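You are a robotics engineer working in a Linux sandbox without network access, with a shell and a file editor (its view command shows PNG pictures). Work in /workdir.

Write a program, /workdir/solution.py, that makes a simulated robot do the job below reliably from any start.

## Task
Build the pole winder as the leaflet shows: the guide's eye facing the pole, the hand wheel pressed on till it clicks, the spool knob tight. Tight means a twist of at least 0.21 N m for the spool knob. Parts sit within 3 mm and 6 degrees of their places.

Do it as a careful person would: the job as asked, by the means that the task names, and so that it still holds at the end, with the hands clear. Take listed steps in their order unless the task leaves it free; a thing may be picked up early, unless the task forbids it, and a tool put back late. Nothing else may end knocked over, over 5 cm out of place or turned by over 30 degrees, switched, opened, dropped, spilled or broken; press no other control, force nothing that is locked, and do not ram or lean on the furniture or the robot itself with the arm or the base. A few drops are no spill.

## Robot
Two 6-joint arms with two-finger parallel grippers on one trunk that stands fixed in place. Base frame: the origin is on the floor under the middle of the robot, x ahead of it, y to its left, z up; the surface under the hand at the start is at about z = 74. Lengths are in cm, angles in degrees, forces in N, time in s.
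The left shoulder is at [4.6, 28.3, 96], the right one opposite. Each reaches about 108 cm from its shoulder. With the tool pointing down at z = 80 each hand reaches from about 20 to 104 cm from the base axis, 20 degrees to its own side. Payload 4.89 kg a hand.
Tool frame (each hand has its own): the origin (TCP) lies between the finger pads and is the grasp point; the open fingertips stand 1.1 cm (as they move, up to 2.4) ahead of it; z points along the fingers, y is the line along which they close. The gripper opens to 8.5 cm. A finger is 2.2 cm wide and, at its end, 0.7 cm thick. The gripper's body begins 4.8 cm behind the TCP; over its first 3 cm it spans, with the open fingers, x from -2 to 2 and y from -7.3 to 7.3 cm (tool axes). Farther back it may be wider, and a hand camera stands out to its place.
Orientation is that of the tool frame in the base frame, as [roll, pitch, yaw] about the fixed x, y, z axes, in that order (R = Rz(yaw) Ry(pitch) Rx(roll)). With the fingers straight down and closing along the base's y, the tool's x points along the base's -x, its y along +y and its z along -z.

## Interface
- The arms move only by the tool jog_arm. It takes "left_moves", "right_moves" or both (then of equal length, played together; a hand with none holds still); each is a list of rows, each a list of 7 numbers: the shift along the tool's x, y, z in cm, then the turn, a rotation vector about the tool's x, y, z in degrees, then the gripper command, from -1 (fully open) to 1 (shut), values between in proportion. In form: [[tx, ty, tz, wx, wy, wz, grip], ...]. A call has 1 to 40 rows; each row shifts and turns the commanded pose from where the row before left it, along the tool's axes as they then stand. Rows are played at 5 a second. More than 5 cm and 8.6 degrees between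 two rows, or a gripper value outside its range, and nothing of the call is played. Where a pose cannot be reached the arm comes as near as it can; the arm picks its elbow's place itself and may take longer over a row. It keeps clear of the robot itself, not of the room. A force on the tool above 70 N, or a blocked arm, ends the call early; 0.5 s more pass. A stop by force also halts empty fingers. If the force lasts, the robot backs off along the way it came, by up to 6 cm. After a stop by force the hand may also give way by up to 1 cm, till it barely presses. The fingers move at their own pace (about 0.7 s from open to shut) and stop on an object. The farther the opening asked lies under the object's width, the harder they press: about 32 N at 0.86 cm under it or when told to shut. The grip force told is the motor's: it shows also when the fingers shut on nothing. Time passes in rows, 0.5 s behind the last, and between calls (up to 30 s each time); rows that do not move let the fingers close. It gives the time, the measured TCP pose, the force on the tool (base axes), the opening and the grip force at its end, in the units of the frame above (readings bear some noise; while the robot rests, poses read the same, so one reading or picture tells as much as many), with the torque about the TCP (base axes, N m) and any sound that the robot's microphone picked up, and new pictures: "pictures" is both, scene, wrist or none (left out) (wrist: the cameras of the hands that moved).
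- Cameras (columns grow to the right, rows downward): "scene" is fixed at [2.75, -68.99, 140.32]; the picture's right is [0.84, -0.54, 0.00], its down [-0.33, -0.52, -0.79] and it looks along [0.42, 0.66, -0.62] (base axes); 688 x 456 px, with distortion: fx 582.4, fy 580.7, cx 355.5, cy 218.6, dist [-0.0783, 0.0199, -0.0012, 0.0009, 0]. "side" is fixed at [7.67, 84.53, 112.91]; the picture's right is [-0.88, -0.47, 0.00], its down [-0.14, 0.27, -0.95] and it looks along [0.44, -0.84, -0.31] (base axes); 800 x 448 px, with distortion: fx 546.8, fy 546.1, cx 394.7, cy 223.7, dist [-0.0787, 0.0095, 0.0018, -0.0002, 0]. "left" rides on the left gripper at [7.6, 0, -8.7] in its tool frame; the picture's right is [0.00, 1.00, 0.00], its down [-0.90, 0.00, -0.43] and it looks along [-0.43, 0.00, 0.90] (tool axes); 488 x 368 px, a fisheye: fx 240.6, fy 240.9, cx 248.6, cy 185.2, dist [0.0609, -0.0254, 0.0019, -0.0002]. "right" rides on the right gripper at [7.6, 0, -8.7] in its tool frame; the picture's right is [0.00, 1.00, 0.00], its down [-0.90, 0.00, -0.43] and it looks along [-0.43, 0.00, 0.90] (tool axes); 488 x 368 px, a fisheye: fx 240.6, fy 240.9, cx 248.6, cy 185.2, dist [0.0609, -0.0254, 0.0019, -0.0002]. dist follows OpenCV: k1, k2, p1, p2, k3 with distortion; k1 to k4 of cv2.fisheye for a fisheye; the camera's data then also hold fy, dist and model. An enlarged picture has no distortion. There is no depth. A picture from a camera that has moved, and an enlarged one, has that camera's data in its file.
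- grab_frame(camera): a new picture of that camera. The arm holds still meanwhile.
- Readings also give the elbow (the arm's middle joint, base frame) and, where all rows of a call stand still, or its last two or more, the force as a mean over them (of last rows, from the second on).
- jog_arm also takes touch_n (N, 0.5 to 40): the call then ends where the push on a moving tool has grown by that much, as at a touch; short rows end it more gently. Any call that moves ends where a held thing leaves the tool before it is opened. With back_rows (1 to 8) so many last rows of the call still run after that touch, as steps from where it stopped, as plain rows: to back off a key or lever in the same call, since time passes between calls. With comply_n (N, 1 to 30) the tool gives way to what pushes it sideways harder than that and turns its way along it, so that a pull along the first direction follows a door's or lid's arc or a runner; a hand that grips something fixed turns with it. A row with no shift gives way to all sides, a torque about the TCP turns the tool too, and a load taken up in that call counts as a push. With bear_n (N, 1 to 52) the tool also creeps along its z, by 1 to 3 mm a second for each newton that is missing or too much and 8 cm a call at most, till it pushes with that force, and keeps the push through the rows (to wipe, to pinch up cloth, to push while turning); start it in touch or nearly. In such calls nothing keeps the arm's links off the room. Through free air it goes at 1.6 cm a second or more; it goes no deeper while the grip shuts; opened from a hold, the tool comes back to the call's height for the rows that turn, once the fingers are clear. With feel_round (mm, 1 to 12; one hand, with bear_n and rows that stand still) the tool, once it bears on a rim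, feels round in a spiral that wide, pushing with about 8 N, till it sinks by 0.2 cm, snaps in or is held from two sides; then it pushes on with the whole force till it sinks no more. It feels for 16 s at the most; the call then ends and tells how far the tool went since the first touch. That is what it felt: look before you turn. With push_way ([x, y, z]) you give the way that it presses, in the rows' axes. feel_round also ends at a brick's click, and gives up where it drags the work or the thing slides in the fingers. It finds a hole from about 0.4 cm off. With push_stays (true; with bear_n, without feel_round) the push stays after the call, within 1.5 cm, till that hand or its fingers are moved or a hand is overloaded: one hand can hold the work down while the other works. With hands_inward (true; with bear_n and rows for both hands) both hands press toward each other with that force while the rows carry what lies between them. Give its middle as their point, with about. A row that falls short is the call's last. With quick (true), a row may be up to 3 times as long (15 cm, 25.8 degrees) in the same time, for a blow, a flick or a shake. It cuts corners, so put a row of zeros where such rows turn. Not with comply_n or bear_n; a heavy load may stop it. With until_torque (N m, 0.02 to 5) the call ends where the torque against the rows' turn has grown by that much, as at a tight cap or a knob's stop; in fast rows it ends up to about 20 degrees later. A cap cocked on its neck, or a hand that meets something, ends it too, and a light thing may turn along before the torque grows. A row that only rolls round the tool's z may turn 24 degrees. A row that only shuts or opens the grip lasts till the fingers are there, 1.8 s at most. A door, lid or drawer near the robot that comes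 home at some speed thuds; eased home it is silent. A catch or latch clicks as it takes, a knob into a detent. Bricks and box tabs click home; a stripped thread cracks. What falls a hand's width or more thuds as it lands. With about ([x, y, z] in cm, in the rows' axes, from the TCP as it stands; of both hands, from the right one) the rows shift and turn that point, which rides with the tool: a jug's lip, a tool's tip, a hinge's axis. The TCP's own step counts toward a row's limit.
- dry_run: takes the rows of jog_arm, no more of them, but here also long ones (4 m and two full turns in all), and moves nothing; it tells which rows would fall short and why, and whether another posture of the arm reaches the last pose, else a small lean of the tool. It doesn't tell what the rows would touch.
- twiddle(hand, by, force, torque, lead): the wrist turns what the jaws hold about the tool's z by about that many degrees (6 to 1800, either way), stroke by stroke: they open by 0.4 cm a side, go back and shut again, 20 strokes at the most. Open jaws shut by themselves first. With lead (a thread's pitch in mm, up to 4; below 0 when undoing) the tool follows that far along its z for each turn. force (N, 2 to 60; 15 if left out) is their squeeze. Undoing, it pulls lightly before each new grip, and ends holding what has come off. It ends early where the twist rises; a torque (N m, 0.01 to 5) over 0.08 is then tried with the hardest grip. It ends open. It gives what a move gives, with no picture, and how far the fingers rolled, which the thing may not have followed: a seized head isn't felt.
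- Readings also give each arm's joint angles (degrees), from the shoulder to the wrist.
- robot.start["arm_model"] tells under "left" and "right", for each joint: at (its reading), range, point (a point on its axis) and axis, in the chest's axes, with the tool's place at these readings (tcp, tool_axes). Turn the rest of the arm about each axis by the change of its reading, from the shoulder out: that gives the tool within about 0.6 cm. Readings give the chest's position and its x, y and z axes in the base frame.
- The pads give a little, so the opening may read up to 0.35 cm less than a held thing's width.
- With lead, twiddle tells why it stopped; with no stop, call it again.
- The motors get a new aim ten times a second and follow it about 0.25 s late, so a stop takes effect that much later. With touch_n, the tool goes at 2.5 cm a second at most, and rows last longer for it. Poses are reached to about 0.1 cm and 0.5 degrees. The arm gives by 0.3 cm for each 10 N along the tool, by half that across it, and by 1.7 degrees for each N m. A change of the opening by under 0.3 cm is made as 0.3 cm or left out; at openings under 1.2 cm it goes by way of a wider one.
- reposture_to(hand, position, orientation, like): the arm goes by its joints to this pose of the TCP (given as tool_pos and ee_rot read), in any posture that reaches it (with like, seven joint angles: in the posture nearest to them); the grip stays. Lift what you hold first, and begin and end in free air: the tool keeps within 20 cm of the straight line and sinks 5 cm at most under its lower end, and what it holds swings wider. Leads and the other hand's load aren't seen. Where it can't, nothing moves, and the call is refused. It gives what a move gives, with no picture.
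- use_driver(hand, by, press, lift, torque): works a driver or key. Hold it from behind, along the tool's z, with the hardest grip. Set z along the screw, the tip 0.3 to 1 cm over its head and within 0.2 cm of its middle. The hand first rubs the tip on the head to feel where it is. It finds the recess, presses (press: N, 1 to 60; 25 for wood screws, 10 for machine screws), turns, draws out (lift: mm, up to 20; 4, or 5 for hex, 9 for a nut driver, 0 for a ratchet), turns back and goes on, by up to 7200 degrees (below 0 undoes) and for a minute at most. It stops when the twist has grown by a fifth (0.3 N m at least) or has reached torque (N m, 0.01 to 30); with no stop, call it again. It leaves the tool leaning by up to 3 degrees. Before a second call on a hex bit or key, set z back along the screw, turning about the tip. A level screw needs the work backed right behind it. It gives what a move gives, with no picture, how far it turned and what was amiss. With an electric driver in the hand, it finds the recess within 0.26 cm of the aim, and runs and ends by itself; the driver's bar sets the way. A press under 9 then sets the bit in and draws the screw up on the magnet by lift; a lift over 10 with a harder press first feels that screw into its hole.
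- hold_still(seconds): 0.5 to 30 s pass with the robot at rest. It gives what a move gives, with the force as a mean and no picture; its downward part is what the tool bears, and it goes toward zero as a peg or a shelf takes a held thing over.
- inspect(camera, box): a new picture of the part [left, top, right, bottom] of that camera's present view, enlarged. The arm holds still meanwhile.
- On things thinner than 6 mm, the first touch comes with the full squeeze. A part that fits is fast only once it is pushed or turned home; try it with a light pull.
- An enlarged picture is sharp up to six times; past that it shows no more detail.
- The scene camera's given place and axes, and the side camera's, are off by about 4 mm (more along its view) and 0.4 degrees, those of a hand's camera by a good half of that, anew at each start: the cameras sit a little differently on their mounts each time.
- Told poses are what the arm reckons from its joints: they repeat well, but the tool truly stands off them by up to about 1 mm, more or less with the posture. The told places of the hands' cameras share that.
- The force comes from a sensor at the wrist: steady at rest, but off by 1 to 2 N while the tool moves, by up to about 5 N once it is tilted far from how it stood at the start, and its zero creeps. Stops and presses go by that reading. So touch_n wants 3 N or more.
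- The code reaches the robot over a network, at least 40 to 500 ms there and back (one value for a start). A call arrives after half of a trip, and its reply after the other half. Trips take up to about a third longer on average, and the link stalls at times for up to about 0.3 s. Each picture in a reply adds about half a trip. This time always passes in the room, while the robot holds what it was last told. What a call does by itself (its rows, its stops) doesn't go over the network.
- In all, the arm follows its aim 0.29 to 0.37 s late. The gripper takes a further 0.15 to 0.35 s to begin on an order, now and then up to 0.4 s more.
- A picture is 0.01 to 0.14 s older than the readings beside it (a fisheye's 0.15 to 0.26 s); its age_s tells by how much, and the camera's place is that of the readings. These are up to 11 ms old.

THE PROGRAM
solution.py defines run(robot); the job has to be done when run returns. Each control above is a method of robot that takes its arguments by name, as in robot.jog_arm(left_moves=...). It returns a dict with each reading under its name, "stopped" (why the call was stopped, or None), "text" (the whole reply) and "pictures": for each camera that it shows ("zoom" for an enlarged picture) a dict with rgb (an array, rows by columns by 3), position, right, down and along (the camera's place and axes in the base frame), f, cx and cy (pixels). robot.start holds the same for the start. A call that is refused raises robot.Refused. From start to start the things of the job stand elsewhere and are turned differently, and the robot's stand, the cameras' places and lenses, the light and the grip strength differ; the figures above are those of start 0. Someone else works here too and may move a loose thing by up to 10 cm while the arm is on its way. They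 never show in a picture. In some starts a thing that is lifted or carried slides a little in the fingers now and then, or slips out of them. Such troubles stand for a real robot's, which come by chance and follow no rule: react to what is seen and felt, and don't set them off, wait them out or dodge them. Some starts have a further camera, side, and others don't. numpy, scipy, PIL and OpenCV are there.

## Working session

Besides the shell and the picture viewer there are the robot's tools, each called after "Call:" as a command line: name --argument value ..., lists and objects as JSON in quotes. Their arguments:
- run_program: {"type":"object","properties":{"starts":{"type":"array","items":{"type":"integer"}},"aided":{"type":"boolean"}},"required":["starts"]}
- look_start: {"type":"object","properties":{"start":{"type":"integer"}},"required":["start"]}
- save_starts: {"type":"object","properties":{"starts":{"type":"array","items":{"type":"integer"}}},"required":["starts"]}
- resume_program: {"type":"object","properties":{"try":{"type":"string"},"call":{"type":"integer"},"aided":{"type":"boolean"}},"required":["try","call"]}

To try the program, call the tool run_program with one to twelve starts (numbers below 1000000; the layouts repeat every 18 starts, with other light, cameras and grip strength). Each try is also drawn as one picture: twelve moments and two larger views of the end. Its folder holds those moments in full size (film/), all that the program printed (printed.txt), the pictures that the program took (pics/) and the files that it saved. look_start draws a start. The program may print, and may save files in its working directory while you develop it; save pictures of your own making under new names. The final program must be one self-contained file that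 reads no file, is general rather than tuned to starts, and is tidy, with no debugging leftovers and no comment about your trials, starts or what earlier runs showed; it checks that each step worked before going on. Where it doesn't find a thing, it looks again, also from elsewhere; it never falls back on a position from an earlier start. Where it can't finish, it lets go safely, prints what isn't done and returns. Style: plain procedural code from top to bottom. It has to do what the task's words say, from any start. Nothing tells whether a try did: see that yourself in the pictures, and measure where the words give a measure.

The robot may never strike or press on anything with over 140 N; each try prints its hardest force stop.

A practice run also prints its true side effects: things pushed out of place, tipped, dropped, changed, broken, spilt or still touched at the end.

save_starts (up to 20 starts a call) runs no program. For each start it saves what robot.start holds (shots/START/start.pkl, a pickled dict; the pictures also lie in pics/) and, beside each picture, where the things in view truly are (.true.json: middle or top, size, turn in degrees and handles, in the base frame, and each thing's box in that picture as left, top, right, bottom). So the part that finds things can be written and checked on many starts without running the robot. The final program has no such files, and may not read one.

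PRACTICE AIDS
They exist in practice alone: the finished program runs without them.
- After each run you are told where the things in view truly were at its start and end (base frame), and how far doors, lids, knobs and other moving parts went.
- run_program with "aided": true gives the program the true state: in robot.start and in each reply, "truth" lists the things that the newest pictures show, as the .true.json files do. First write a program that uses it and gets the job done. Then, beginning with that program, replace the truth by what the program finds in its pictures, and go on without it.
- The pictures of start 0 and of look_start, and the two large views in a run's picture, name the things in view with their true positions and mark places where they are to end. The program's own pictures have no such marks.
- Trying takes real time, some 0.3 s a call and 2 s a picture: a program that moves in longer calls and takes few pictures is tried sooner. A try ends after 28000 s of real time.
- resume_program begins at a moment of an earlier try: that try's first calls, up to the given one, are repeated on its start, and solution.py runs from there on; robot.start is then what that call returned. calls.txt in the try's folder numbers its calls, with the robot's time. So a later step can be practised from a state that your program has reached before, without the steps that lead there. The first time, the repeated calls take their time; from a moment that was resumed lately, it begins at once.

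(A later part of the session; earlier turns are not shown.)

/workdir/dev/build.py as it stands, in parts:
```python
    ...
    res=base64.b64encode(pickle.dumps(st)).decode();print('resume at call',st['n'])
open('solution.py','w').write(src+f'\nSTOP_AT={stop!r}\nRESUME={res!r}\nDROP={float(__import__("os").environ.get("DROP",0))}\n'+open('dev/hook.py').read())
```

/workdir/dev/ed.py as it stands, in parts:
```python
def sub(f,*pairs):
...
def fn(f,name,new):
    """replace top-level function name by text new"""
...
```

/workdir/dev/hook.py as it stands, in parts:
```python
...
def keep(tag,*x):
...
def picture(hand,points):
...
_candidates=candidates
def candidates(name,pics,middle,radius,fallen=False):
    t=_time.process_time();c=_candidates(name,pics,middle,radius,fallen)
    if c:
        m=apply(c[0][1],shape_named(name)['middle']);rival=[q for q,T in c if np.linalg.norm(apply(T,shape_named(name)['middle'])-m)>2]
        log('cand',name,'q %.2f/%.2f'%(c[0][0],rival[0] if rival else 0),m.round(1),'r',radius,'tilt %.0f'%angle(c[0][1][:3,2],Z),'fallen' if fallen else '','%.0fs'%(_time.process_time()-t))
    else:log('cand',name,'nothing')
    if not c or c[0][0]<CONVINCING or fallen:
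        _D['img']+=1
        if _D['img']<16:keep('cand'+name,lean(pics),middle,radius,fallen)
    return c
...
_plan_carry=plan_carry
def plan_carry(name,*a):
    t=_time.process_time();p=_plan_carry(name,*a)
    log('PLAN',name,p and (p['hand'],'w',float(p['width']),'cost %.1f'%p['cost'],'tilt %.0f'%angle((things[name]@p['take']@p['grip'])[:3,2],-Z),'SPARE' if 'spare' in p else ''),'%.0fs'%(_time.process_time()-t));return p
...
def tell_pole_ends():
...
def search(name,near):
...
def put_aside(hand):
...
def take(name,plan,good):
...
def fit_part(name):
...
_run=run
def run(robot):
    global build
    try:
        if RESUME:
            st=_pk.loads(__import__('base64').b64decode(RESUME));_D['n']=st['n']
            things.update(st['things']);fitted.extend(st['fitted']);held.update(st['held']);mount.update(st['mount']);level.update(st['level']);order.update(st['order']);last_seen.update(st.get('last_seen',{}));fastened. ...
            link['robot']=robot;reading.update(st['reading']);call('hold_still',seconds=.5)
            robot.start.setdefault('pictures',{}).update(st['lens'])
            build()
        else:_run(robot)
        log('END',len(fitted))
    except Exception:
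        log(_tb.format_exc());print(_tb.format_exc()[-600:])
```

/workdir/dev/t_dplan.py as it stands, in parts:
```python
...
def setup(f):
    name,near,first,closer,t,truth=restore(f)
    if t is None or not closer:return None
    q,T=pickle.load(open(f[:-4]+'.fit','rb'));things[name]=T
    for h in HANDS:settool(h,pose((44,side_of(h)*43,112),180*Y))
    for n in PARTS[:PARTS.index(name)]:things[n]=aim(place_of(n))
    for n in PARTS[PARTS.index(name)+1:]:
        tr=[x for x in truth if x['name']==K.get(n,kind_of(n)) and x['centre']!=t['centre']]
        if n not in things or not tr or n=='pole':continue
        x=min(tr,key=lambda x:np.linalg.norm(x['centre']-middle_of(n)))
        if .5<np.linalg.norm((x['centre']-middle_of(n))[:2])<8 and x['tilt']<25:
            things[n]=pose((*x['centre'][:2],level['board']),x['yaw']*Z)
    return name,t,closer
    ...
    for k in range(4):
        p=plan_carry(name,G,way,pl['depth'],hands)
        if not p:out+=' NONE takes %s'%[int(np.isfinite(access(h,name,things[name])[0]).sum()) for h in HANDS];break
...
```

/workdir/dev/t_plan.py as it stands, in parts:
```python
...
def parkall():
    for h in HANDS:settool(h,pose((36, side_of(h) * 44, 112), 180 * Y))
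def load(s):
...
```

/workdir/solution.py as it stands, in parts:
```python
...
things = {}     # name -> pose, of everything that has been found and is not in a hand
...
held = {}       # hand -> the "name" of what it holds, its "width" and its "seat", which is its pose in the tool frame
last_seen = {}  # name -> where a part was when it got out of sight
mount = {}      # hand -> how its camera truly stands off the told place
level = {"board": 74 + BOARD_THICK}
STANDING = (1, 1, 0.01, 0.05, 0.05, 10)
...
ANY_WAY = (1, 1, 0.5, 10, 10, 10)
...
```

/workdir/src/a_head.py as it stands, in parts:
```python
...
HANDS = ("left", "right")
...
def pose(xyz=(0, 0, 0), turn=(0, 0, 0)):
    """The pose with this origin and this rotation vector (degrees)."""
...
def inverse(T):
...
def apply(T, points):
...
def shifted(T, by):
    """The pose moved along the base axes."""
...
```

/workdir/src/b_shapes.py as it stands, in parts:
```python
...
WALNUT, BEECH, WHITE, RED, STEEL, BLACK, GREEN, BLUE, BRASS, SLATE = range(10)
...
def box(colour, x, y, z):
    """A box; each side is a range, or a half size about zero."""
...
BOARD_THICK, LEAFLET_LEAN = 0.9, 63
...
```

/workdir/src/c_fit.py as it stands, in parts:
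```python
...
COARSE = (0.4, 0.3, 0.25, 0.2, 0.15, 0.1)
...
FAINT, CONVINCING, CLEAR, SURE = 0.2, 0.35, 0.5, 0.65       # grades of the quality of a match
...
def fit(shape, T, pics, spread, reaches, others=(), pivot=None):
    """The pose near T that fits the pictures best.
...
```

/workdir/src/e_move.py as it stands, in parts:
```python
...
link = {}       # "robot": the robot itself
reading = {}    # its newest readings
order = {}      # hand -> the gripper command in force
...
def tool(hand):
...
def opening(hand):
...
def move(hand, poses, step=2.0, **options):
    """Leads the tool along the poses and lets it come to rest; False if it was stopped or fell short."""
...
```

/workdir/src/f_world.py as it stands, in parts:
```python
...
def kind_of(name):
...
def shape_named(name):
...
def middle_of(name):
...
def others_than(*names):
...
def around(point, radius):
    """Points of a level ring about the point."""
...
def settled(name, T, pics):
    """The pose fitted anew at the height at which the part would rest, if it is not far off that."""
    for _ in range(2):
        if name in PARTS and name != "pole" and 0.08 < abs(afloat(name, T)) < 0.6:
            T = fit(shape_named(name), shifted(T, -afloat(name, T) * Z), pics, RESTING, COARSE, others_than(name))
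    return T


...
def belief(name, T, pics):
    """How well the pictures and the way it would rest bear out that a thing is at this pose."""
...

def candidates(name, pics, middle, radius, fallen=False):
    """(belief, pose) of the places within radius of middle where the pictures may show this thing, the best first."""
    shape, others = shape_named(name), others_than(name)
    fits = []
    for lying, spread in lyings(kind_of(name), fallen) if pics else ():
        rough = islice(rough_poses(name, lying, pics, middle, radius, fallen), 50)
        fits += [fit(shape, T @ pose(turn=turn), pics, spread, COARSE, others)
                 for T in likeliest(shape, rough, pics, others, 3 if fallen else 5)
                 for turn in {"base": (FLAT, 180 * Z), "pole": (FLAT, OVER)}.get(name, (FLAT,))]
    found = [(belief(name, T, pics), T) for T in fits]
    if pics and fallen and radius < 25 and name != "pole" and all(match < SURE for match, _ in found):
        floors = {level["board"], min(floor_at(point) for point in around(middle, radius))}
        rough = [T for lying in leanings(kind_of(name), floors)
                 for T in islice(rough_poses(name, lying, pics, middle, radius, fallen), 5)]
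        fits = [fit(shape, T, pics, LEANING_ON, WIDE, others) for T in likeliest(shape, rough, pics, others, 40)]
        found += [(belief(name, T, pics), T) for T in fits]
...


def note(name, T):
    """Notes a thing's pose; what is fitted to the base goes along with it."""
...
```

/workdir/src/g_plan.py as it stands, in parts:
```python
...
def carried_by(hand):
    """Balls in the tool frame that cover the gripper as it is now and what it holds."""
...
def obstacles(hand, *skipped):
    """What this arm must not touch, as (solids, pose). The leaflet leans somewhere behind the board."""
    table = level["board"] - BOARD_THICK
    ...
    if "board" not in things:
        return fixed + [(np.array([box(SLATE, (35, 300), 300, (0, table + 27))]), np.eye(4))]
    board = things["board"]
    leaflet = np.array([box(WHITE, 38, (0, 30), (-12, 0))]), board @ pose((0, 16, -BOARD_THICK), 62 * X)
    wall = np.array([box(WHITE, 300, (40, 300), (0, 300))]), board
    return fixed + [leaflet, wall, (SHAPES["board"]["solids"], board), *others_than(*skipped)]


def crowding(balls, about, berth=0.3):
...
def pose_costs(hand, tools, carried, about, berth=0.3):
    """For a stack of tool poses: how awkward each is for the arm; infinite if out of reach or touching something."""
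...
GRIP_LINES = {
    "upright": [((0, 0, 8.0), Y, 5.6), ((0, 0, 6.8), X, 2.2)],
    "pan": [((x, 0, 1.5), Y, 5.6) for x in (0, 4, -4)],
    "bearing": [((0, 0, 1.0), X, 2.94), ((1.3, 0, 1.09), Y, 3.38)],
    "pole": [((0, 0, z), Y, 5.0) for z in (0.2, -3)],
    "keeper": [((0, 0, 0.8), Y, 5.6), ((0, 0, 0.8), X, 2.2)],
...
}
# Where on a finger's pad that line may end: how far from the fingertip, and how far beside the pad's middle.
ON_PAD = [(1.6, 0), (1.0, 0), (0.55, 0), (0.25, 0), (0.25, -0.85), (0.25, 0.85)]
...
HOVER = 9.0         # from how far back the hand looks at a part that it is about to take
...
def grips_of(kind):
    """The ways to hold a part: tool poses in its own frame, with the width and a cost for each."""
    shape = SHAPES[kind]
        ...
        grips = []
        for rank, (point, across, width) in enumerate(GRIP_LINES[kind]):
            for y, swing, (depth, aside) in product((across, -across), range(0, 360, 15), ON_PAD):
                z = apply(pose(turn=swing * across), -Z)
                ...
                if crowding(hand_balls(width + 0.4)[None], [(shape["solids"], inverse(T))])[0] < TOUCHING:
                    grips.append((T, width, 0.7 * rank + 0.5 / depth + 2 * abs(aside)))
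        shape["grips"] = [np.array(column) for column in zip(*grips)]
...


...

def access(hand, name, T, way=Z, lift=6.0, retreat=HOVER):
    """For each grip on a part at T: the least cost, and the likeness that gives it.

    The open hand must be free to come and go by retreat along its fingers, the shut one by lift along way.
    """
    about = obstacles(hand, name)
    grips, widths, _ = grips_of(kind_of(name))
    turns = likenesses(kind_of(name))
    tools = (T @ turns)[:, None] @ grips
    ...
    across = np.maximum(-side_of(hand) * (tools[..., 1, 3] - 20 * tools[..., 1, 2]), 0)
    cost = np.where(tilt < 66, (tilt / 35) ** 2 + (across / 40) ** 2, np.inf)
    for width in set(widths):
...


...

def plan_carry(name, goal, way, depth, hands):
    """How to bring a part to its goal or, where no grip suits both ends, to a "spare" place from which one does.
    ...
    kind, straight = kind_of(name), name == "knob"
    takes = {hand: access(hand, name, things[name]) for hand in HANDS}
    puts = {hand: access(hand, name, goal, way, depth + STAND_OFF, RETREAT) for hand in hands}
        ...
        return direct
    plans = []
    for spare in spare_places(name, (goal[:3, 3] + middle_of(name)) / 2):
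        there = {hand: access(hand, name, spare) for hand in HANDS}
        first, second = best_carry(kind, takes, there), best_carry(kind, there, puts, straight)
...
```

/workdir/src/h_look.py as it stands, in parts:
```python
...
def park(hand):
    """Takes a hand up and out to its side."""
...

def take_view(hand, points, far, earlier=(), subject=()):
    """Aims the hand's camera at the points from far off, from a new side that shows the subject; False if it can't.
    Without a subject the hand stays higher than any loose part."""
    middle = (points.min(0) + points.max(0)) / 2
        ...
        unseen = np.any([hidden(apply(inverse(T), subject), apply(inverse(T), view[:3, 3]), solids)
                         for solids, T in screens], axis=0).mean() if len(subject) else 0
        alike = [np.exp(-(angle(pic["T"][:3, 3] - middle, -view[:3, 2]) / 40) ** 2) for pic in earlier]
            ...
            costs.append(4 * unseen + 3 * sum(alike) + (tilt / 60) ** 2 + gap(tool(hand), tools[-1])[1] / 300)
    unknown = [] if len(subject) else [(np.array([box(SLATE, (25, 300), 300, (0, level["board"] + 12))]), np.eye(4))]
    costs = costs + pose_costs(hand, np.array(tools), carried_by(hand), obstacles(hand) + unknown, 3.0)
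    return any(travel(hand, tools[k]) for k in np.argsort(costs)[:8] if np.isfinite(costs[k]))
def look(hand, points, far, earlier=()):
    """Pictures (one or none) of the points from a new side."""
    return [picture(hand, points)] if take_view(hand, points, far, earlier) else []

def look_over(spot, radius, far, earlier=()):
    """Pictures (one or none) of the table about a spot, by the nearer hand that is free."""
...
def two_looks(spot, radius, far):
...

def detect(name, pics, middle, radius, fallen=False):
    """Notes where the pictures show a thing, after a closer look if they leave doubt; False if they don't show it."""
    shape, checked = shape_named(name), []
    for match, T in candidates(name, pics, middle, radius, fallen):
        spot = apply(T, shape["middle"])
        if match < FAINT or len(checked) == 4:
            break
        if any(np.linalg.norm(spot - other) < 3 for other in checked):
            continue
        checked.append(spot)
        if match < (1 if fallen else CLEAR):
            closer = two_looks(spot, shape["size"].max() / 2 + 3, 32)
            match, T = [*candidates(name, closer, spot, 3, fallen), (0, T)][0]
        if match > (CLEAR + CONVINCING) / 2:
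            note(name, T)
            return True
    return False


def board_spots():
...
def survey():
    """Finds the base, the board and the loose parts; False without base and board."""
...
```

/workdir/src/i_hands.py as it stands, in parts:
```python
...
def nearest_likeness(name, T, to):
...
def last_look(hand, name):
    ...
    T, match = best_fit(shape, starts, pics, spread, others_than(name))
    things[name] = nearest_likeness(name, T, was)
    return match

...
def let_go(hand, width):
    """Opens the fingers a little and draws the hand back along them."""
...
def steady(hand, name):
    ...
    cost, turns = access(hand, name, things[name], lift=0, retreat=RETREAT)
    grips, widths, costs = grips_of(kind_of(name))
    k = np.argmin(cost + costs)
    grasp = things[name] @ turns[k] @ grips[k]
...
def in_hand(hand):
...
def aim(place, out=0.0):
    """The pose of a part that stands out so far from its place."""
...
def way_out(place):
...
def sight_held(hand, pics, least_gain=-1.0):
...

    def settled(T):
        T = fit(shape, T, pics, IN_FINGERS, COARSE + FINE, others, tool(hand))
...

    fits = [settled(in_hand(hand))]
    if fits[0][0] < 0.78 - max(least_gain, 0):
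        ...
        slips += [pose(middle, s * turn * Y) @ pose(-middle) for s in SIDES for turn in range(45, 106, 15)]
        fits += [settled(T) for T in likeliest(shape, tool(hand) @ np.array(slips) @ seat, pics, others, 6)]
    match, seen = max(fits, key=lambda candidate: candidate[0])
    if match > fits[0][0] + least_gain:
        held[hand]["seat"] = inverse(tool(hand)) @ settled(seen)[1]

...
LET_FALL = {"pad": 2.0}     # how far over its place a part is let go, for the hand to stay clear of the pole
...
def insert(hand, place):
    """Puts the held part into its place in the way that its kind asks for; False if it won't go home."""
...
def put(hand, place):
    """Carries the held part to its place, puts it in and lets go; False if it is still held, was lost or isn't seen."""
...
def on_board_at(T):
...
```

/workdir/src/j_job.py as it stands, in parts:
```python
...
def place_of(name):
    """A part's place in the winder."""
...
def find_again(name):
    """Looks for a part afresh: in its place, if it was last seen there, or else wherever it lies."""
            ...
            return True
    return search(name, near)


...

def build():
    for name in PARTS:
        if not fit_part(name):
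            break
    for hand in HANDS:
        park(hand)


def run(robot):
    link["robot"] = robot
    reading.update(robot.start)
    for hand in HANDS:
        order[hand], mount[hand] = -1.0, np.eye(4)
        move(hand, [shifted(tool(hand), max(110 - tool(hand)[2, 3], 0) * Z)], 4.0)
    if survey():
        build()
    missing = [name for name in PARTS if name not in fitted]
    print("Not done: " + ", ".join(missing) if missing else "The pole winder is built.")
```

```bash
cd /workdir && export OMP_NUM_THREADS=1 && cat > /tmp/e.py <<'E'
import sys;sys.path.insert(0,'dev')
from ed import *
sub('g','''    board = things["board"]
    leaflet = np.array([box(WHITE, 38, (0, 30), (-12, 0))]), board @ pose((0, 16, -BOARD_THICK), 62 * X)
''','''    board = things["board"]
    if "leaflet" in things:
        leaflet = np.array([box(WHITE, 22, 15.5, (-12, 0.5))]), things["leaflet"]
    else:
        leaflet = np.array([box(WHITE, 38, (0, 30), (-12, 0))]), board @ pose((0, 16, -BOARD_THICK), LEAFLET_LEAN * X)
''','The leaflet leans somewhere behind the board.','Till it is found, the leaflet may be anywhere behind\n    the board.',
'''# Where on a finger's pad''','''# Further lines, good only for getting a fallen part out of a tight spot.
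ODD_LINES = {
    "upright": [*[((0, y, z), X, 2.2) for y in (0, 2.1) for z in (0.7, 3.7)], ((0, 2.1, 6.5), X, 2.2),
                ((0, 2.05, 9.1), X, 2.2), ((0, 2.03, 9.0), Y, 1.53), ((0, 0, 0.8), Y, 5.6), ((0, 0, 4.5), Y, 5.6)],
    "pan": [((x, 0, 1.5), Y, 5.6) for x in (7.3, -7.3)],
    "keeper": [((0, 2, 0.8), X, 2.2)],
    "spool": [((0, 0, 2.7), Y, 3.94)],
    "guide": [((0, 0, 6.2), X, 1.6), ((0, 0, 3.8), Y, 1.6), ((0, 0, 1.0), X, 1.6), ((0, 0, 1.0), Y, 1.6)],
}
ODD = 6.0           # what it costs to use one of these
# Where on a finger's pad''',
'''        for rank, (point, across, width) in enumerate(GRIP_LINES[kind]):
''','''        lines = [(0.7 * rank, *line) for rank, line in enumerate(GRIP_LINES[kind])]
        for cost, point, across, width in lines + [(ODD, *line) for line in ODD_LINES.get(kind, ())]:
''','0.7 * rank + 0.5 / depth','cost + 0.5 / depth',
'''def access(hand, name, T, way=Z, lift=6.0, retreat=HOVER):
    """For each grip on a part at T: the least cost, and the likeness that gives it.

    The open hand must be free to come and go by retreat along its fingers, the shut one by lift along way.
    """''','''def access(hand, name, T, way=Z, lift=6.0, retreat=HOVER, odd=False):
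    """For each grip on a part at T: the least cost, and the likeness that gives it.

    The open hand must be free to come and go by retreat along its fingers, the shut one by lift along way.
    odd tells which of the odd grips may be used.
    """''','    grips, widths, _ = grips_of(kind_of(name))\n    turns','    grips, widths, costs = grips_of(kind_of(name))\n    turns',
'np.where(tilt < 66, (tilt','np.where((tilt < 66) & ((costs < ODD) | odd), (tilt',
'def plan_carry(name, goal, way, depth, hands):','def plan_carry(name, goal, way, depth, hands, odd=False):',
'takes = {hand: access(hand, name, things[name]) for hand in HANDS}','takes = {hand: access(hand, name, things[name], odd=odd) for hand in HANDS}',
'''    plans = []
    for spare''','''    totals = {hand: takes[hand][0] + grips_of(kind)[2] for hand in HANDS}
    useful = {hand: np.isfinite(total) & (total <= np.sort(total)[:60].max()) for hand, total in totals.items()}
    plans = []
    for spare''','there = {hand: access(hand, name, spare) for hand in HANDS}','there = {hand: access(hand, name, spare, odd=useful[hand]) for hand in HANDS}')
sub('h','''def take_view(hand, points, far, earlier=(), subject=()):
    """Aims the hand's camera at the points from far off, from a new side that shows the subject; False if it can't.
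    Without a subject the hand stays higher than any loose part."""''','''def take_view(hand, points, far, earlier, subject, lowest=0):
    """Aims the hand's camera at the points from far off, from a new side that shows the subject; False if it can't.
    The hand stays higher than lowest."""''',
'''for solids, T in screens], axis=0).mean() if len(subject) else 0''','''for solids, T in screens], axis=0).mean() if len(subject) else 0''',
'''    unknown = [] if len(subject) else [(np.array([box(SLATE, (25, 300), 300, (0, level["board"] + 12))]), np.eye(4))]
    costs = costs + pose_costs(hand, np.array(tools), carried_by(hand), obstacles(hand) + unknown, 3.0)''','''    below = np.array([box(SLATE, (25, 300), 300, (-1, lowest))]), np.eye(4)
    costs = costs + pose_costs(hand, np.array(tools), carried_by(hand), [*obstacles(hand), below], 3.0)''',
'''    """Pictures (one or none) of the points from a new side."""
    return [picture(hand, points)] if take_view(hand, points, far, earlier) else []''','''    """Pictures (one or none) of the points from a new side, and from higher than any loose part."""
    subject = around(points.mean(0) + Z, 1.5) if np.ptp(points) and np.ptp(points[:, 0]) < 20 else ()
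    return [picture(hand, points)] if take_view(hand, points, far, earlier, subject, level["board"] + 12) else []''',
'''        if match > (CLEAR + CONVINCING) / 2:
            note(name, T)''','''            pics_of_it = closer
        if match > (CLEAR + CONVINCING) / 2:
            note(name, T)''')
sub('h',' if np.ptp(points) and np.ptp(points[:, 0]) < 20',' if np.ptp(points[:, 0]) < 20')
fn('h','detect','''
def detect(name, pics, middle, radius, fallen=False):
    """Notes where the pictures show a thing, after a closer look if they leave doubt; False if they don't show it."""
    shape, checked = shape_named(name), []
    for match, T in candidates(name, pics, middle, radius, fallen):
        spot, views = apply(T, shape["middle"]), pics
        if match < FAINT or len(checked) == 4:
            break
        if any(np.linalg.norm(spot - other) < 3 for other in checked):
            continue
        checked.append(spot)
        if match < (1 if fallen else CLEAR):
            views = two_looks(spot, shape["size"].max() / 2 + 3, 32)
            match, T = [*candidates(name, views, spot, 3, fallen, [T]), (0, T)][0]
        if match > (CLEAR + CONVINCING) / 2:
            note(name, settled(name, T, views))
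            return True
    return False
''')
sub('f','def candidates(name, pics, middle, radius, fallen=False):','def candidates(name, pics, middle, radius, fallen=False, guesses=()):',
'''    fits = []
    for lying, spread in lyings''','''    fits = [fit(shape, T, pics, ANY_WAY, COARSE, others) for T in guesses if fallen and name != "pole"]
    for lying, spread in lyings''')
sub('dev/hook.py','def candidates(name,pics,middle,radius,fallen=False):','def candidates(name,pics,middle,radius,fallen=False,guesses=()):','c=_candidates(name,pics,middle,radius,fallen)','c=_candidates(name,pics,middle,radius,fallen,guesses)',
 'def plan_carry(name,*a):\n    t=_time.process_time();p=_plan_carry(name,*a)','def plan_carry(name,*a,**k):\n    t=_time.process_time();p=_plan_carry(name,*a,**k)\n    if not p:keep("noplan"+name)')
s=open('src/h_look.py').read().rstrip('\n')+'''


def find_knocked(name):
    """Looks whether the loose parts about a fallen one still lie as they did, and for those that don't."""
    spot = middle_of(name)
    about = [part for part in PARTS if part in things and part not in (name, "pole", *fitted)
             and np.linalg.norm(middle_of(part) - spot) < 14]
    pics = two_looks(spot, 16, 36) if about else []
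    for part in about if pics else ():
        last_seen[part] = middle_of(part)
        things[part] = fit(shape_named(part), things[part], pics, STANDING, COARSE, others_than(part))
        if belief(part, things[part], pics) < CLEAR:
            del things[part]
    for part in about:
        if part not in things:
            detect(part, pics, last_seen[part], 12, fallen=True)


def find_leaflet():
    pics = [pic for x in (-18, 0, 18) for pic in look_over(apply(things["board"], (x, 25, 8)), 24, 45)]
    found = candidates("leaflet", pics, apply(things["board"], (0, 28, 0)), 16)
    if found and found[0][0] > CONVINCING:
        things["leaflet"] = found[0][1]


'''
open('src/h_look.py','w').write(s)
sub('j','''    return search(name, near)
''','''    if not search(name, near):
        return False
    find_knocked(name)
    return True
''')
fn('j','bring','''
def plan_for(name, odd=False):
    """Parks both hands and plans the next carry of a part; None if there is no way."""
    for hand in HANDS:
        park(hand)
    place = place_of(name)
    goal, way = aim(place, LET_FALL.get(name, 0)), way_out(place)
    hands = HANDS if name != "wheel" else ["left" if np.cross(goal[:3, 3], way)[2] > 0 else "right"]
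    return plan_carry(name, goal, way, place["depth"], hands, odd)


def plan_after_looking(name):
    """Looks again at a part that seems out of reach, and at what is in the way, and plans with every grip."""
    if "leaflet" not in things and apply(inverse(things["board"]), middle_of(name))[1] > 8:
        find_leaflet()
    last_seen[name] = middle_of(name)
    return plan_for(name, odd=True) or (plan_for(name, odd=True) if find_again(name) else None)


def bring(name, good_match):
    """Takes a part and puts it into its place or, on the way there, onto a spare one; False if there is no way."""
    if name == "pole":
        tell_pole_ends()
    plan = plan_for(name) or plan_after_looking(name)
    if plan and take(name, plan, good_match):
        place = on_board_at(plan["spare"]) if "spare" in plan else place_of(name)
        put(plan["hand"], dict(place, pose=place["pose"] @ plan["put"]))
        if plan["hand"] in held:
            put_aside(plan["hand"])
    return plan is not None and not held
''')
sub('i','''    things[name] = nearest_likeness(name, T, was)
    return match''','''    things[name] = nearest_likeness(name, T if lies_level else settled(name, T, pics), was)
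    return match''')
sub('i','    def settled(T):','    def fitting(T):','fits = [settled(in_hand(hand))]','fits = [fitting(in_hand(hand))]','fits += [settled(T) for','fits += [fitting(T) for','@ settled(seen)[1]','@ fitting(seen)[1]')
sub('dev/t_dplan.py',"things[name]=T\n","things[name]=settled(name,T,closer)\n    for x in truth:\n        if 'leaflet' in x['name']:things['leaflet']=pose(x['centre'],(x['yaw'] if apply(pose(turn=x['yaw']*Z),Y)@things['board'][:3,1]>0 else x['yaw']+180)*Z)@pose((0,-2.6,0),63*X)\n","p=plan_carry(name,G,way,pl['depth'],hands)","p=plan_carry(name,G,way,pl['depth'],hands) or plan_carry(name,G,way,pl['depth'],hands,True)")
E
python /tmp/e.py;g(){ for x in "$@"; do ls runs/023_start${x%/*}/dbg/${x#*/}_drop*.pkl; done; }
(python dev/t_dplan.py $(g 121/058 124/080 124/194 108/076 110/076) > /tmp/d1.txt 2>&1 &) ; timeout 560 python dev/t_dplan.py $(g 111/077 111/291 113/062 113/157) > /tmp/d2.txt 2>&1; sleep 5; cat /tmp/d1.txt /tmp/d2.txt
```

```text
121 058 upright2 tilt 92 at [31. 17.  1.]: R11 R0 6s
124 080 upright2 tilt 96 at [40. 19.  1.]: R13 L6 27s
124 194 pan tilt 0 at [3. 9. 1.]: NONE takes [0, 0] 2s
108 076 upright2 tilt 87 at [14.  8.  2.]: L11 R0 7s
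110 076 upright2 tilt 90 at [15.  1.  3.]: R15 L5 19s
111 077 upright2 tilt 83 at [16. -2.  3.]: L12 R0 6s
111 291 guide tilt 66 at [-18.  -1.   2.]: L14 L0 8s
113 062 upright1 tilt 96 at [23. 18.  1.]: R15 R5 23s
113 157 knob tilt 180 at [-32.   3.   1.]: L18 L7 L2 66s
```

```bash
cd /workdir && export OMP_NUM_THREADS=1 && cat > /tmp/e.py <<'E'
import sys;sys.path.insert(0,'dev')
from ed import *
sub('i','nearest_likeness(name, T if lies_level else settled(name, T, pics), was)','nearest_likeness(name, T, was)')
sub('h','note(name, settled(name, T, views))','note(name, settled(name, T, views) if fallen else T)')
sub('f','if name in PARTS and name != "pole" and 0.08','if name != "pole" and 0.08')
sub('g','"pan": [((x, 0, 1.5), Y, 5.6) for x in (7.3, -7.3)],','"pan": [((7.3, 0, 1.5), Y, 5.6), ((0, 2.75, 1.5), Y, 0.1)],')
fn('j','build','''
def build():
    for name in PARTS:
        if not fit_part(name):
            break


def finish():
    """Sets down what a hand still holds, and takes both hands clear."""
    for hand in list(held):
        put_aside(hand)
    for hand in list(held):
        move(hand, [shifted(tool(hand), (level["board"] - tool(hand)[2, 3]) * Z)], 0.5, touch_n=5)
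        let_go(hand, held[hand]["width"])
    for hand in HANDS:
        if reading[hand + "_gripper_force"] > 1.5:
            let_go(hand, opening(hand))
        park(hand)
''')
fn('j','run','''
def run(robot):
    link["robot"] = robot
    reading.update(robot.start)
    for hand in HANDS:
        order[hand], mount[hand] = -1.0, np.eye(4)
    for stage in (build, finish):
        try:
            stage()
        except robot.Refused as refusal:
            print("The robot refused:", refusal)
    missing = [name for name in PARTS if name not in fitted]
    print("Not done: " + ", ".join(missing) if missing else "The pole winder is built.")
''')
fn('j','build','''
def build():
    for hand in HANDS:
        move(hand, [shifted(tool(hand), max(110 - tool(hand)[2, 3], 0) * Z)], 4.0)
    for name in PARTS if survey() else ():
        if not fit_part(name):
            break
''')
sub('dev/hook.py','            build()\n','            all(fit_part(n) for n in PARTS);finish()\n')
s=open('src/j_job.py').read().rstrip('\n')+'\n';open('src/j_job.py','w').write(s)
E
python /tmp/e.py; python dev/t_dplan.py runs/023_start124/dbg/194_drop*.pkl; (python dev/t_plan.py 0 1 2 3 4 5 6 7 8 > /tmp/d1.txt 2>&1 &); sed -i 's/pose((36, side_of(h) \* 44, 112)/pose((44, side_of(h) * 43, 112)/' dev/t_plan.py; python dev/t_plan.py 9 10 11 12 13 14 15 16 17 > /tmp/d2.txt 2>&1; sleep 20; cat /tmp/d[12].txt | grep -oE "^[0-9]+:|[a-z]+\* [LR][0-9.]+|[a-z]+ NONE|[a-z]+ [LR]([5-9]|[1-9][0-9])\.[0-9]|Error.*" | tr '\n' ' '; python dev/build.py dev
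```

```text
124 194 pan tilt 0 at [3. 9. 1.]: L9 L2 6s
0: 1: 2: bea R8.3 whe* R4.3 3: kno* L3.2 4: 5: bea L5.1 kee R8.3 6: kee L5.1 kno* L3.9 7: bea L6.6 kee* R4.1 8: kee L7.9 kno* L4.0 9: bea R5.7 kno* L8.5 10: 11: 12: 13: 14: 15: 16: upr* R1.1 bea* R2.4 kee* R4.0 whe* R4.9 kno* L10.5 17: bea R6.5 whe* R4.1 kno* L3.7 
```

Call:
run_program --starts '[128,129,132,133,134,135,140,142,143]'

```text
start 128: the program ran to its end; ended at 1250 s after 379 calls; force stops 0; side effects: none; picture: runs/024_start128/film.png
truly, at the start (base frame, cm): winder base middle [47.0, 2.2, 79.8], turned 87.0 degrees; drip pan middle [61.7, -2.4, 75.9], turned -90.0 degrees; upright middle [58.8, -16.4, 80.3], turned -103.0 degrees; bearing middle [52.6, -17.0, 76.0], turned 84.0 degrees; keeper middle [45.5, -18.3, 75.6], turned 52.0 degrees; upright middle [51.1, -33.8, 80.3], turned -104.0 degrees; bearing middle [47.8, -25.9, 76.0], turned -7.0 degrees; keeper middle [62.3, -39.0, 75.6], turned 7.0 degrees; wrapped pole middle [61.1, 27.4, 77.9], turned 0.0 degrees; felt brake pad middle [41.3, 30.9, 75.4], turned -97.0 degrees; twine spool middle [35.9, 41.0, 77.6], turned 162.0 degrees; twine guide middle [48.8, 23.6, 79.3], turned -90.0 degrees; hand wheel middle [42.0, -37.7, 76.3], turned 8.0 degrees; spool knob middle [42.6, 40.5, 75.7], turned -115.0 degrees; winder board middle [50.2, 1.2, 74.4], turned -90.0 degrees; pole rest middle [60.8, 28.1, 75.7], turned -90.0 degrees
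truly, at the end (base frame, cm): winder base middle [47.0, 2.2, 79.8], turned 87.0 degrees; drip pan middle [43.5, 2.4, 78.5], turned -93.0 degrees; upright middle [44.0, 13.9, 81.1], turned 87.0 degrees; bearing middle [44.0, 13.9, 84.4], turned 87.0 degrees; keeper middle [44.0, 13.9, 86.2], turned 87.0 degrees; upright middle [42.9, -9.1, 81.1], turned -93.0 degrees; bearing middle [42.9, -9.1, 84.4], turned -93.0 degrees; keeper middle [42.9, -9.1, 86.2], turned 87.0 degrees; wrapped pole middle [43.5, 3.0, 84.8], turned 177.0 degrees; felt brake pad middle [51.4, -3.5, 78.0], turned 13.0 degrees; twine spool middle [51.3, -3.5, 81.2], turned -155.0 degrees; twine guide middle [51.9, 7.5, 80.1], turned -92.0 degrees; hand wheel middle [44.1, 17.4, 84.8], turned 177.0 degrees; spool knob middle [51.4, -3.5, 84.8], turned -62.0 degrees
The pole winder is built.

start 129: the program ran to its end; ended at 1387 s after 414 calls; force stops 0; side effects: none; picture: runs/024_start129/film.png
truly, at the start (base frame, cm): winder base middle [77.9, 3.4, 79.8], turned -135.0 degrees; drip pan middle [85.3, -8.9, 75.9], turned -135.0 degrees; upright middle [70.7, -16.7, 80.3], turned -160.0 degrees; bearing middle [65.7, -12.3, 76.0], turned -115.0 degrees; keeper middle [61.3, -7.7, 75.6], turned -62.0 degrees; upright middle [61.0, -19.3, 80.3], turned 77.0 degrees; bearing middle [58.7, -25.6, 76.0], turned -133.0 degrees; keeper middle [44.6, -22.5, 75.6], turned 30.0 degrees; wrapped pole middle [105.9, 12.5, 77.9], turned -45.0 degrees; felt brake pad middle [84.0, 26.6, 75.4], turned 117.0 degrees; twine spool middle [104.6, 33.5, 77.6], turned -20.0 degrees; twine guide middle [94.5, 18.6, 79.3], turned -135.0 degrees; hand wheel middle [52.2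, -20.8, 76.3], turned 32.0 degrees; spool knob middle [97.6, 40.2, 75.7], turned -49.0 degrees; winder board middle [79.6, 1.7, 74.4], turned -135.0 degrees
truly, at the end (base frame, cm): winder base middle [78.0, 3.5, 79.8], turned -135.0 degrees; drip pan middle [80.5, 0.9, 78.5], turned -135.0 degrees; upright middle [72.4, -7.2, 81.1], turned -135.0 degrees; bearing middle [72.4, -7.1, 84.4], turned -135.0 degrees; keeper middle [72.4, -7.2, 86.2], turned 45.0 degrees; upright middle [88.7, 9.1, 81.1], turned -135.0 degrees; bearing middle [88.7, 9.1, 84.4], turned 45.0 degrees; keeper middle [88.7, 9.0, 86.2], turned -135.0 degrees; wrapped pole middle [80.1, 0.5, 84.8], turned -45.0 degrees; felt brake pad middle [78.7, 10.6, 78.0], turned 60.0 degrees; twine spool middle [78.7, 10.6, 81.2], turned -94.0 degrees; twine guide middle [70.9, 2.9, 80.1], turned 45.0 degrees; hand wheel middle [70.0, -9.6, 84.8], turned 135.0 degrees; spool knob middle [78.7, 10.6, 84.8], turned 87.0 degrees
The pole winder is built.

start 132: the program ran to its end; ended at 1514 s after 408 calls; force stops 0; side effects: none; picture: runs/024_start132/film.png
truly, at the start (base frame, cm): winder base middle [42.5, 11.0, 79.8], turned -90.0 degrees; drip pan middle [56.5, 7.5, 75.9], turned -90.0 degrees; upright middle [55.5, -12.0, 80.3], turned 0.0 degrees; bearing middle [50.0, -8.9, 76.0], turned -78.0 degrees; keeper middle [36.5, -10.0, 75.6], turned -90.0 degrees; upright middle [55.0, -26.5, 80.3], turned -178.0 degrees; bearing middle [52.4, -18.2, 76.0], turned 63.0 degrees; keeper middle [46.0, -25.6, 75.6], turned -61.0 degrees; wrapped pole middle [55.8, 37.3, 77.9], turned 0.0 degrees; felt brake pad middle [39.9, 49.1, 75.4], turned 124.0 degrees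; twine spool middle [32.1, 33.6, 77.6], turned 60.0 degrees; twine guide middle [43.5, 33.5, 79.3], turned -90.0 degrees; hand wheel middle [41.5, -17.9, 76.3], turned -96.0 degrees; spool knob middle [32.3, 44.3, 75.7], turned 77.0 degrees; pole rest middle [55.5, 38.0, 75.7], turned -90.0 degrees; winder leaflet middle [79.3, 12.2, 87.3], turned -81.0 degrees
truly, at the end (base frame, cm): winder base middle [42.4, 11.2, 79.8], turned -90.0 degrees; drip pan middle [46.0, 11.2, 78.5], turned -90.0 degrees; upright middle [46.0, 22.7, 81.1], turned 90.0 degrees; bearing middle [46.1, -0.3, 84.4], turned 90.0 degrees; keeper middle [46.1, 22.7, 86.2], turned 90.0 degrees; upright middle [46.1, -0.3, 81.1], turned 90.0 degrees; bearing middle [46.1, 22.7, 84.4], turned -90.0 degrees; keeper middle [46.1, -0.3, 86.2], turned -90.0 degrees; wrapped pole middle [46.1, 10.6, 84.8], turned 0.0 degrees; felt brake pad middle [37.8, 16.6, 78.0], turned -43.0 degrees; twine spool middle [37.9, 16.6, 81.2], turned -60.0 degrees; twine guide middle [37.9, 5.6, 80.1], turned -90.0 degrees; hand wheel middle [46.2, -3.8, 84.8], turned 0.0 degrees; spool knob middle [37.8, 16.7, 84.8], turned -38.0 degrees; pole rest middle [55.5, 38.0, 75.7], turned -90.0 degrees
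The pole winder is built.

start 133: the program ran to its end; ended at 1549 s after 487 calls; force stops 0; side effects: none; picture: runs/024_start133/film.png
truly, at the start (base frame, cm): winder base middle [37.5, 11.0, 79.8], turned -90.0 degrees; drip pan middle [51.5, 7.5, 75.9], turned -90.0 degrees; upright middle [50.5, -12.0, 80.3], turned 0.0 degrees; bearing middle [44.2, -12.3, 76.0], turned -164.0 degrees; keeper middle [35.7, -8.6, 75.6], turned 29.0 degrees; upright middle [50.8, -28.6, 80.3], turned 25.0 degrees; bearing middle [37.9, -19.5, 76.0], turned -57.0 degrees; keeper middle [31.5, -17.5, 75.6], turned -90.0 degrees; wrapped pole middle [50.8, 37.3, 77.9], turned 0.0 degrees; felt brake pad middle [25.4, 21.3, 75.4], turned 79.0 degrees; twine spool middle [29.9, 49.9, 77.6], turned -55.0 degrees; twine guide middle [38.5, 33.5, 79.3], turned -90.0 degrees; hand wheel middle [37.7, -30.5, 76.3], turned -17.0 degrees; spool knob middle [41.8, 44.1, 75.7], turned 166.0 degrees; winder leaflet middle [73.2, 2.1, 87.3], turned -87.0 degrees; winder board middle [40.0, 11.0, 74.4], turned -90.0 degrees
truly, at the end (base frame, cm): winder base middle [37.5, 11.1, 79.8], turned -90.0 degrees; drip pan middle [41.0, 11.1, 78.5], turned -90.0 degrees; upright middle [41.0, 22.6, 81.1], turned -90.0 degrees; bearing middle [41.1, -0.5, 84.4], turned -90.0 degrees; keeper middle [41.0, -0.5, 86.2], turned -90.0 degrees; upright middle [41.1, -0.5, 81.1], turned -90.0 degrees; bearing middle [41.1, 22.6, 84.4], turned -90.0 degrees; keeper middle [41.1, 22.6, 86.2], turned 90.0 degrees; wrapped pole middle [41.1, 10.5, 84.8], turned 0.0 degrees; felt brake pad middle [32.9, 16.6, 78.0], turned 118.0 degrees; twine spool middle [32.9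, 16.5, 81.2], turned -55.0 degrees; twine guide middle [32.9, 5.5, 80.1], turned -90.0 degrees; hand wheel middle [41.1, -3.9, 84.8], turned 0.0 degrees; spool knob middle [32.9, 16.6, 84.8], turned -140.0 degrees; pole rest middle [50.5, 38.0, 75.7], turned -90.0 degrees
The pole winder is built.

start 134: the program ran to its end; ended at 1109 s after 368 calls; force stops 0; side effects: none; picture: runs/024_start134/film.png
truly, at the start (base frame, cm): winder base middle [42.5, 12.4, 79.8], turned -89.0 degrees; drip pan middle [56.5, 9.2, 75.9], turned -89.0 degrees; upright middle [54.6, -6.6, 80.3], turned 174.0 degrees; bearing middle [45.3, -8.7, 76.0], turned 94.0 degrees; keeper middle [37.6, -10.4, 75.6], turned -78.0 degrees; upright middle [53.5, -26.9, 80.3], turned 15.0 degrees; bearing middle [44.3, -28.9, 76.0], turned 32.0 degrees; keeper middle [44.9, -22.2, 75.6], turned 127.0 degrees; wrapped pole middle [55.3, 38.9, 77.9], turned 1.0 degrees; felt brake pad middle [30.7, 8.2, 75.4], turned -13.0 degrees; twine spool middle [40.0, 49.8, 77.6], turned 21.0 degrees; twine guide middle [43.1, 34.9, 79.3], turned -89.0 degrees; hand wheel middle [35.7, -26.8, 76.3], turned 88.0 degrees; spool knob middle [30.5, 50.7, 75.7], turned 99.0 degrees; winder board middle [45.0, 12.5, 74.4], turned -89.0 degrees; winder leaflet middle [78.9, 9.2, 87.3], turned -84.0 degrees
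truly, at the end (base frame, cm): winder base middle [42.5, 12.5, 79.8], turned -89.0 degrees; drip pan middle [46.0, 12.5, 78.5], turned -89.0 degrees; upright middle [45.9, 24.0, 81.1], turned -89.0 degrees; bearing middle [46.4, 1.0, 84.4], turned -89.0 degrees; keeper middle [46.3, 1.0, 86.2], turned -89.0 degrees; upright middle [46.3, 1.0, 81.1], turned -89.0 degrees; bearing middle [46.0, 24.1, 84.4], turned -89.0 degrees; keeper middle [45.9, 24.1, 86.2], turned 91.0 degrees; wrapped pole middle [46.2, 11.9, 84.8], turned 1.0 degrees; felt brake pad middle [37.8, 17.9, 78.0], turned -14.0 degrees; twine spool middle [37.8, 17.9, 81.2], turned -98.0 degrees; twine guide middle [43.1, 34.9, 79.3], turned -89.0 degrees; hand wheel middle [46.4, -2.4, 84.8], turned -179.0 degrees; spool knob middle [55.4, 26.7, 75.7], turned 9.0 degrees; pole rest middle [55.0, 39.7, 75.7], turned -89.0 degrees
Not done: knob, guide

start 135: the program ran to its end; ended at 1429 s after 416 calls; force stops 0; side effects: none; picture: runs/024_start135/film.png
truly, at the start (base frame, cm): winder base middle [42.5, 1.0, 79.8], turned -90.0 degrees; drip pan middle [56.5, -2.5, 75.9], turned -90.0 degrees; upright middle [54.1, -16.3, 80.3], turned -155.0 degrees; bearing middle [51.9, -22.7, 76.0], turned -106.0 degrees; keeper middle [36.5, -20.0, 75.6], turned -90.0 degrees; upright middle [47.4, -33.5, 80.3], turned -147.0 degrees; bearing middle [35.5, -24.7, 76.0], turned 172.0 degrees; keeper middle [40.7, -28.2, 75.6], turned 6.0 degrees; wrapped pole middle [55.8, 27.3, 77.9], turned 0.0 degrees; felt brake pad middle [29.6, 18.0, 75.3], turned 166.0 degrees; twine spool middle [35.7, 34.3, 77.6], turned -173.0 degrees; twine guide middle [43.5, 23.5,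 79.3], turned -90.0 degrees; hand wheel middle [39.7, -36.1, 76.3], turned -5.0 degrees; spool knob middle [29.1, 37.1, 75.2], turned -20.0 degrees; winder leaflet middle [77.8, -4.2, 87.3], turned -94.0 degrees; winder board middle [45.0, 1.0, 74.4], turned -90.0 degrees
truly, at the end (base frame, cm): winder base middle [42.5, 1.2, 79.8], turned -90.0 degrees; drip pan middle [46.1, 1.2, 78.5], turned -90.0 degrees; upright middle [46.0, -10.3, 81.1], turned 90.0 degrees; bearing middle [46.0, -10.4, 84.4], turned -90.0 degrees; keeper middle [46.0, -10.4, 86.2], turned -90.0 degrees; upright middle [46.1, 12.7, 81.1], turned 90.0 degrees; bearing middle [46.2, 12.7, 84.4], turned 90.0 degrees; keeper middle [46.1, 12.7, 86.2], turned 90.0 degrees; wrapped pole middle [46.1, 0.6, 84.8], turned 0.0 degrees; felt brake pad middle [37.9, 6.7, 78.0], turned 60.0 degrees; twine spool middle [37.9, 6.7, 81.2], turned 21.0 degrees; twine guide middle [37.9, -4.3, 80.1], turned -90.0 degrees; hand wheel middle [46.1, -13.8, 84.8], turned 0.0 degrees; spool knob middle [37.9, 6.7, 84.8], turned -5.0 degrees; pole rest middle [55.5, 28.0, 75.7], turned -90.0 degrees
The pole winder is built.

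start 140: the program ran to its end; ended at 1280 s after 358 calls; force stops 0; side effects: none; picture: runs/024_start140/film.png
truly, at the start (base frame, cm): winder base middle [52.5, 11.0, 79.8], turned -90.0 degrees; drip pan middle [66.5, 7.5, 75.9], turned -90.0 degrees; upright middle [61.9, -10.8, 80.3], turned 60.0 degrees; bearing middle [53.3, -8.4, 76.0], turned 6.0 degrees; keeper middle [46.9, -12.7, 75.6], turned 56.0 degrees; upright middle [54.2, -25.1, 80.3], turned -149.0 degrees; bearing middle [60.4, -19.7, 76.0], turned -146.0 degrees; keeper middle [66.9, -23.8, 75.6], turned -27.0 degrees; wrapped pole middle [65.8, 37.3, 77.9], turned 0.0 degrees; felt brake pad middle [39.4, 18.2, 75.2], turned 120.0 degrees; twine spool middle [56.1, 42.7, 77.6], turned -94.0 degrees; twine guide middle [53.5, 33.5, 79.3], turned -90.0 degrees; hand wheel middle [47.1, -22.6, 76.3], turned 77.0 degrees; spool knob middle [53.7, 51.3, 75.7], turned -113.0 degrees; winder board middle [55.0, 11.0, 74.4], turned -90.0 degrees; winder leaflet middle [84.0, 17.2, 87.3], turned -86.0 degrees
truly, at the end (base frame, cm): winder base middle [52.4, 11.1, 79.8], turned -90.0 degrees; drip pan middle [56.0, 11.1, 78.5], turned -90.0 degrees; upright middle [56.1, -0.4, 81.1], turned 90.0 degrees; bearing middle [56.1, -0.3, 84.4], turned -90.0 degrees; keeper middle [56.1, 22.6, 86.2], turned 90.0 degrees; upright middle [56.1, 22.6, 81.1], turned 90.0 degrees; bearing middle [56.1, 22.7, 84.4], turned -90.0 degrees; keeper middle [56.1, -0.4, 86.2], turned 89.0 degrees; wrapped pole middle [56.1, 10.5, 84.8], turned 0.0 degrees; felt brake pad middle [47.8, 16.6, 78.0], turned -35.0 degrees; twine spool middle [47.8, 16.6, 81.2], turned -35.0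 degrees; twine guide middle [47.8, 5.6, 80.1], turned -90.0 degrees; hand wheel middle [56.1, -3.8, 84.8], turned -180.0 degrees; spool knob middle [47.8, 16.6, 84.8], turned -96.0 degrees; pole rest middle [65.5, 38.0, 75.7], turned -90.0 degrees
The pole winder is built.

start 142: the program ran to its end; ended at 1419 s after 571 calls; force stops 0; side effects: none; picture: runs/024_start142/film.png
truly, at the start (base frame, cm): winder base middle [38.2, 15.0, 79.8], turned 88.0 degrees; drip pan middle [51.4, 6.3, 75.9], turned -92.0 degrees; upright middle [38.1, -12.0, 80.3], turned -160.0 degrees; bearing middle [44.5, -9.0, 76.0], turned -24.0 degrees; keeper middle [30.9, -10.6, 75.6], turned -92.0 degrees; upright middle [49.2, -30.5, 80.3], turned -2.0 degrees; bearing middle [51.5, -15.9, 76.0], turned 73.0 degrees; keeper middle [35.6, -21.3, 75.6], turned 25.0 degrees; wrapped pole middle [51.6, 36.0, 77.9], turned -2.0 degrees; felt brake pad middle [25.1, 19.6, 75.3], turned -78.0 degrees; twine spool middle [37.5, 50.0, 77.6], turned 164.0 degrees; twine guide middle [39.2, 32.6, 79.3], turned -92.0 degrees; hand wheel middle [32.1, -30.6, 76.3], turned -93.0 degrees; spool knob middle [24.7, 36.8, 75.2], turned 19.0 degrees; winder leaflet middle [71.2, 21.1, 87.3], turned -98.0 degrees; pole rest middle [51.3, 36.8, 75.7], turned -92.0 degrees
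truly, at the end (base frame, cm): winder base middle [37.9, 15.1, 79.8], turned 87.0 degrees; drip pan middle [34.3, 15.3, 78.5], turned -93.0 degrees; upright middle [34.9, 26.7, 81.1], turned 87.0 degrees; bearing middle [33.7, 3.8, 84.4], turned -93.0 degrees; keeper middle [30.9, -10.6, 75.6], turned -92.0 degrees; upright middle [33.7, 3.8, 81.1], turned -93.0 degrees; bearing middle [34.8, 26.7, 84.4], turned -93.0 degrees; keeper middle [51.3, 23.7, 75.6], turned 0.0 degrees; wrapped pole middle [34.2, 14.4, 84.8], turned -3.0 degrees; felt brake pad middle [25.0, 19.6, 75.3], turned -78.0 degrees; twine spool middle [37.5, 50.0, 77.6], turned 164.0 degrees; twine guide middle [39.2, 32.6, 79.3], turned -92.0 degrees; hand wheel middle [32.1, -30.6, 76.3], turned -93.0 degrees; spool knob middle [24.7, 36.8, 75.2], turned 19.0 degrees; pole rest middle [51.3, 36.8, 75.7], turned -92.0 degrees
Not done: keeper 1, keeper 2, wheel, pad, spool, knob, guide

start 143: the program ran to its end; ended at 1412 s after 408 calls; force stops 0; side effects: none; picture: runs/024_start143/film.png
truly, at the start (base frame, cm): winder base middle [41.2, -1.2, 79.8], turned 77.0 degrees; drip pan middle [62.1, 0.9, 75.9], turned -106.0 degrees; upright middle [62.4, -16.5, 80.3], turned 142.0 degrees; bearing middle [57.7, -22.9, 76.0], turned 8.0 degrees; keeper middle [41.5, -20.0, 75.6], turned -90.0 degrees; upright middle [56.0, -32.8, 80.3], turned 26.0 degrees; bearing middle [51.6, -40.5, 76.0], turned 63.0 degrees; keeper middle [59.3, -40.8, 75.6], turned 44.0 degrees; wrapped pole middle [60.8, 27.3, 77.9], turned 0.0 degrees; felt brake pad middle [47.7, 41.7, 75.4], turned 1.0 degrees; twine spool middle [53.2, 30.0, 77.6], turned 19.0 degrees; twine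 guide middle [48.5, 23.5, 79.3], turned -90.0 degrees; hand wheel middle [43.6, -38.6, 76.3], turned 162.0 degrees; spool knob middle [40.9, 36.4, 75.7], turned 8.0 degrees; winder leaflet middle [84.3, 0.0, 87.3], turned -73.0 degrees; winder board middle [50.0, 1.0, 74.4], turned -90.0 degrees
truly, at the end (base frame, cm): winder base middle [41.2, -1.2, 79.8], turned 77.0 degrees; drip pan middle [37.7, -0.4, 78.5], turned -103.0 degrees; upright middle [35.0, -11.6, 81.1], turned 77.0 degrees; bearing middle [40.4, 10.8, 84.4], turned -103.0 degrees; keeper middle [40.4, 10.8, 86.2], turned -103.0 degrees; upright middle [40.3, 10.8, 81.1], turned -103.0 degrees; bearing middle [35.0, -11.7, 84.4], turned 77.0 degrees; keeper middle [35.1, -11.6, 86.2], turned 77.0 degrees; wrapped pole middle [37.8, 0.2, 84.8], turned 167.0 degrees; felt brake pad middle [44.3, -7.6, 78.0], turned 48.0 degrees; twine spool middle [44.4, -7.6, 81.2], turned -28.0 degrees; twine guide middle [46.9, 3.0, 80.1], turned -103.0 degrees; hand wheel middle [41.1, 14.1, 84.8], turned -13.0 degrees; spool knob middle [44.4, -7.6, 84.8], turned 1.0 degrees
The pole winder is built.
```

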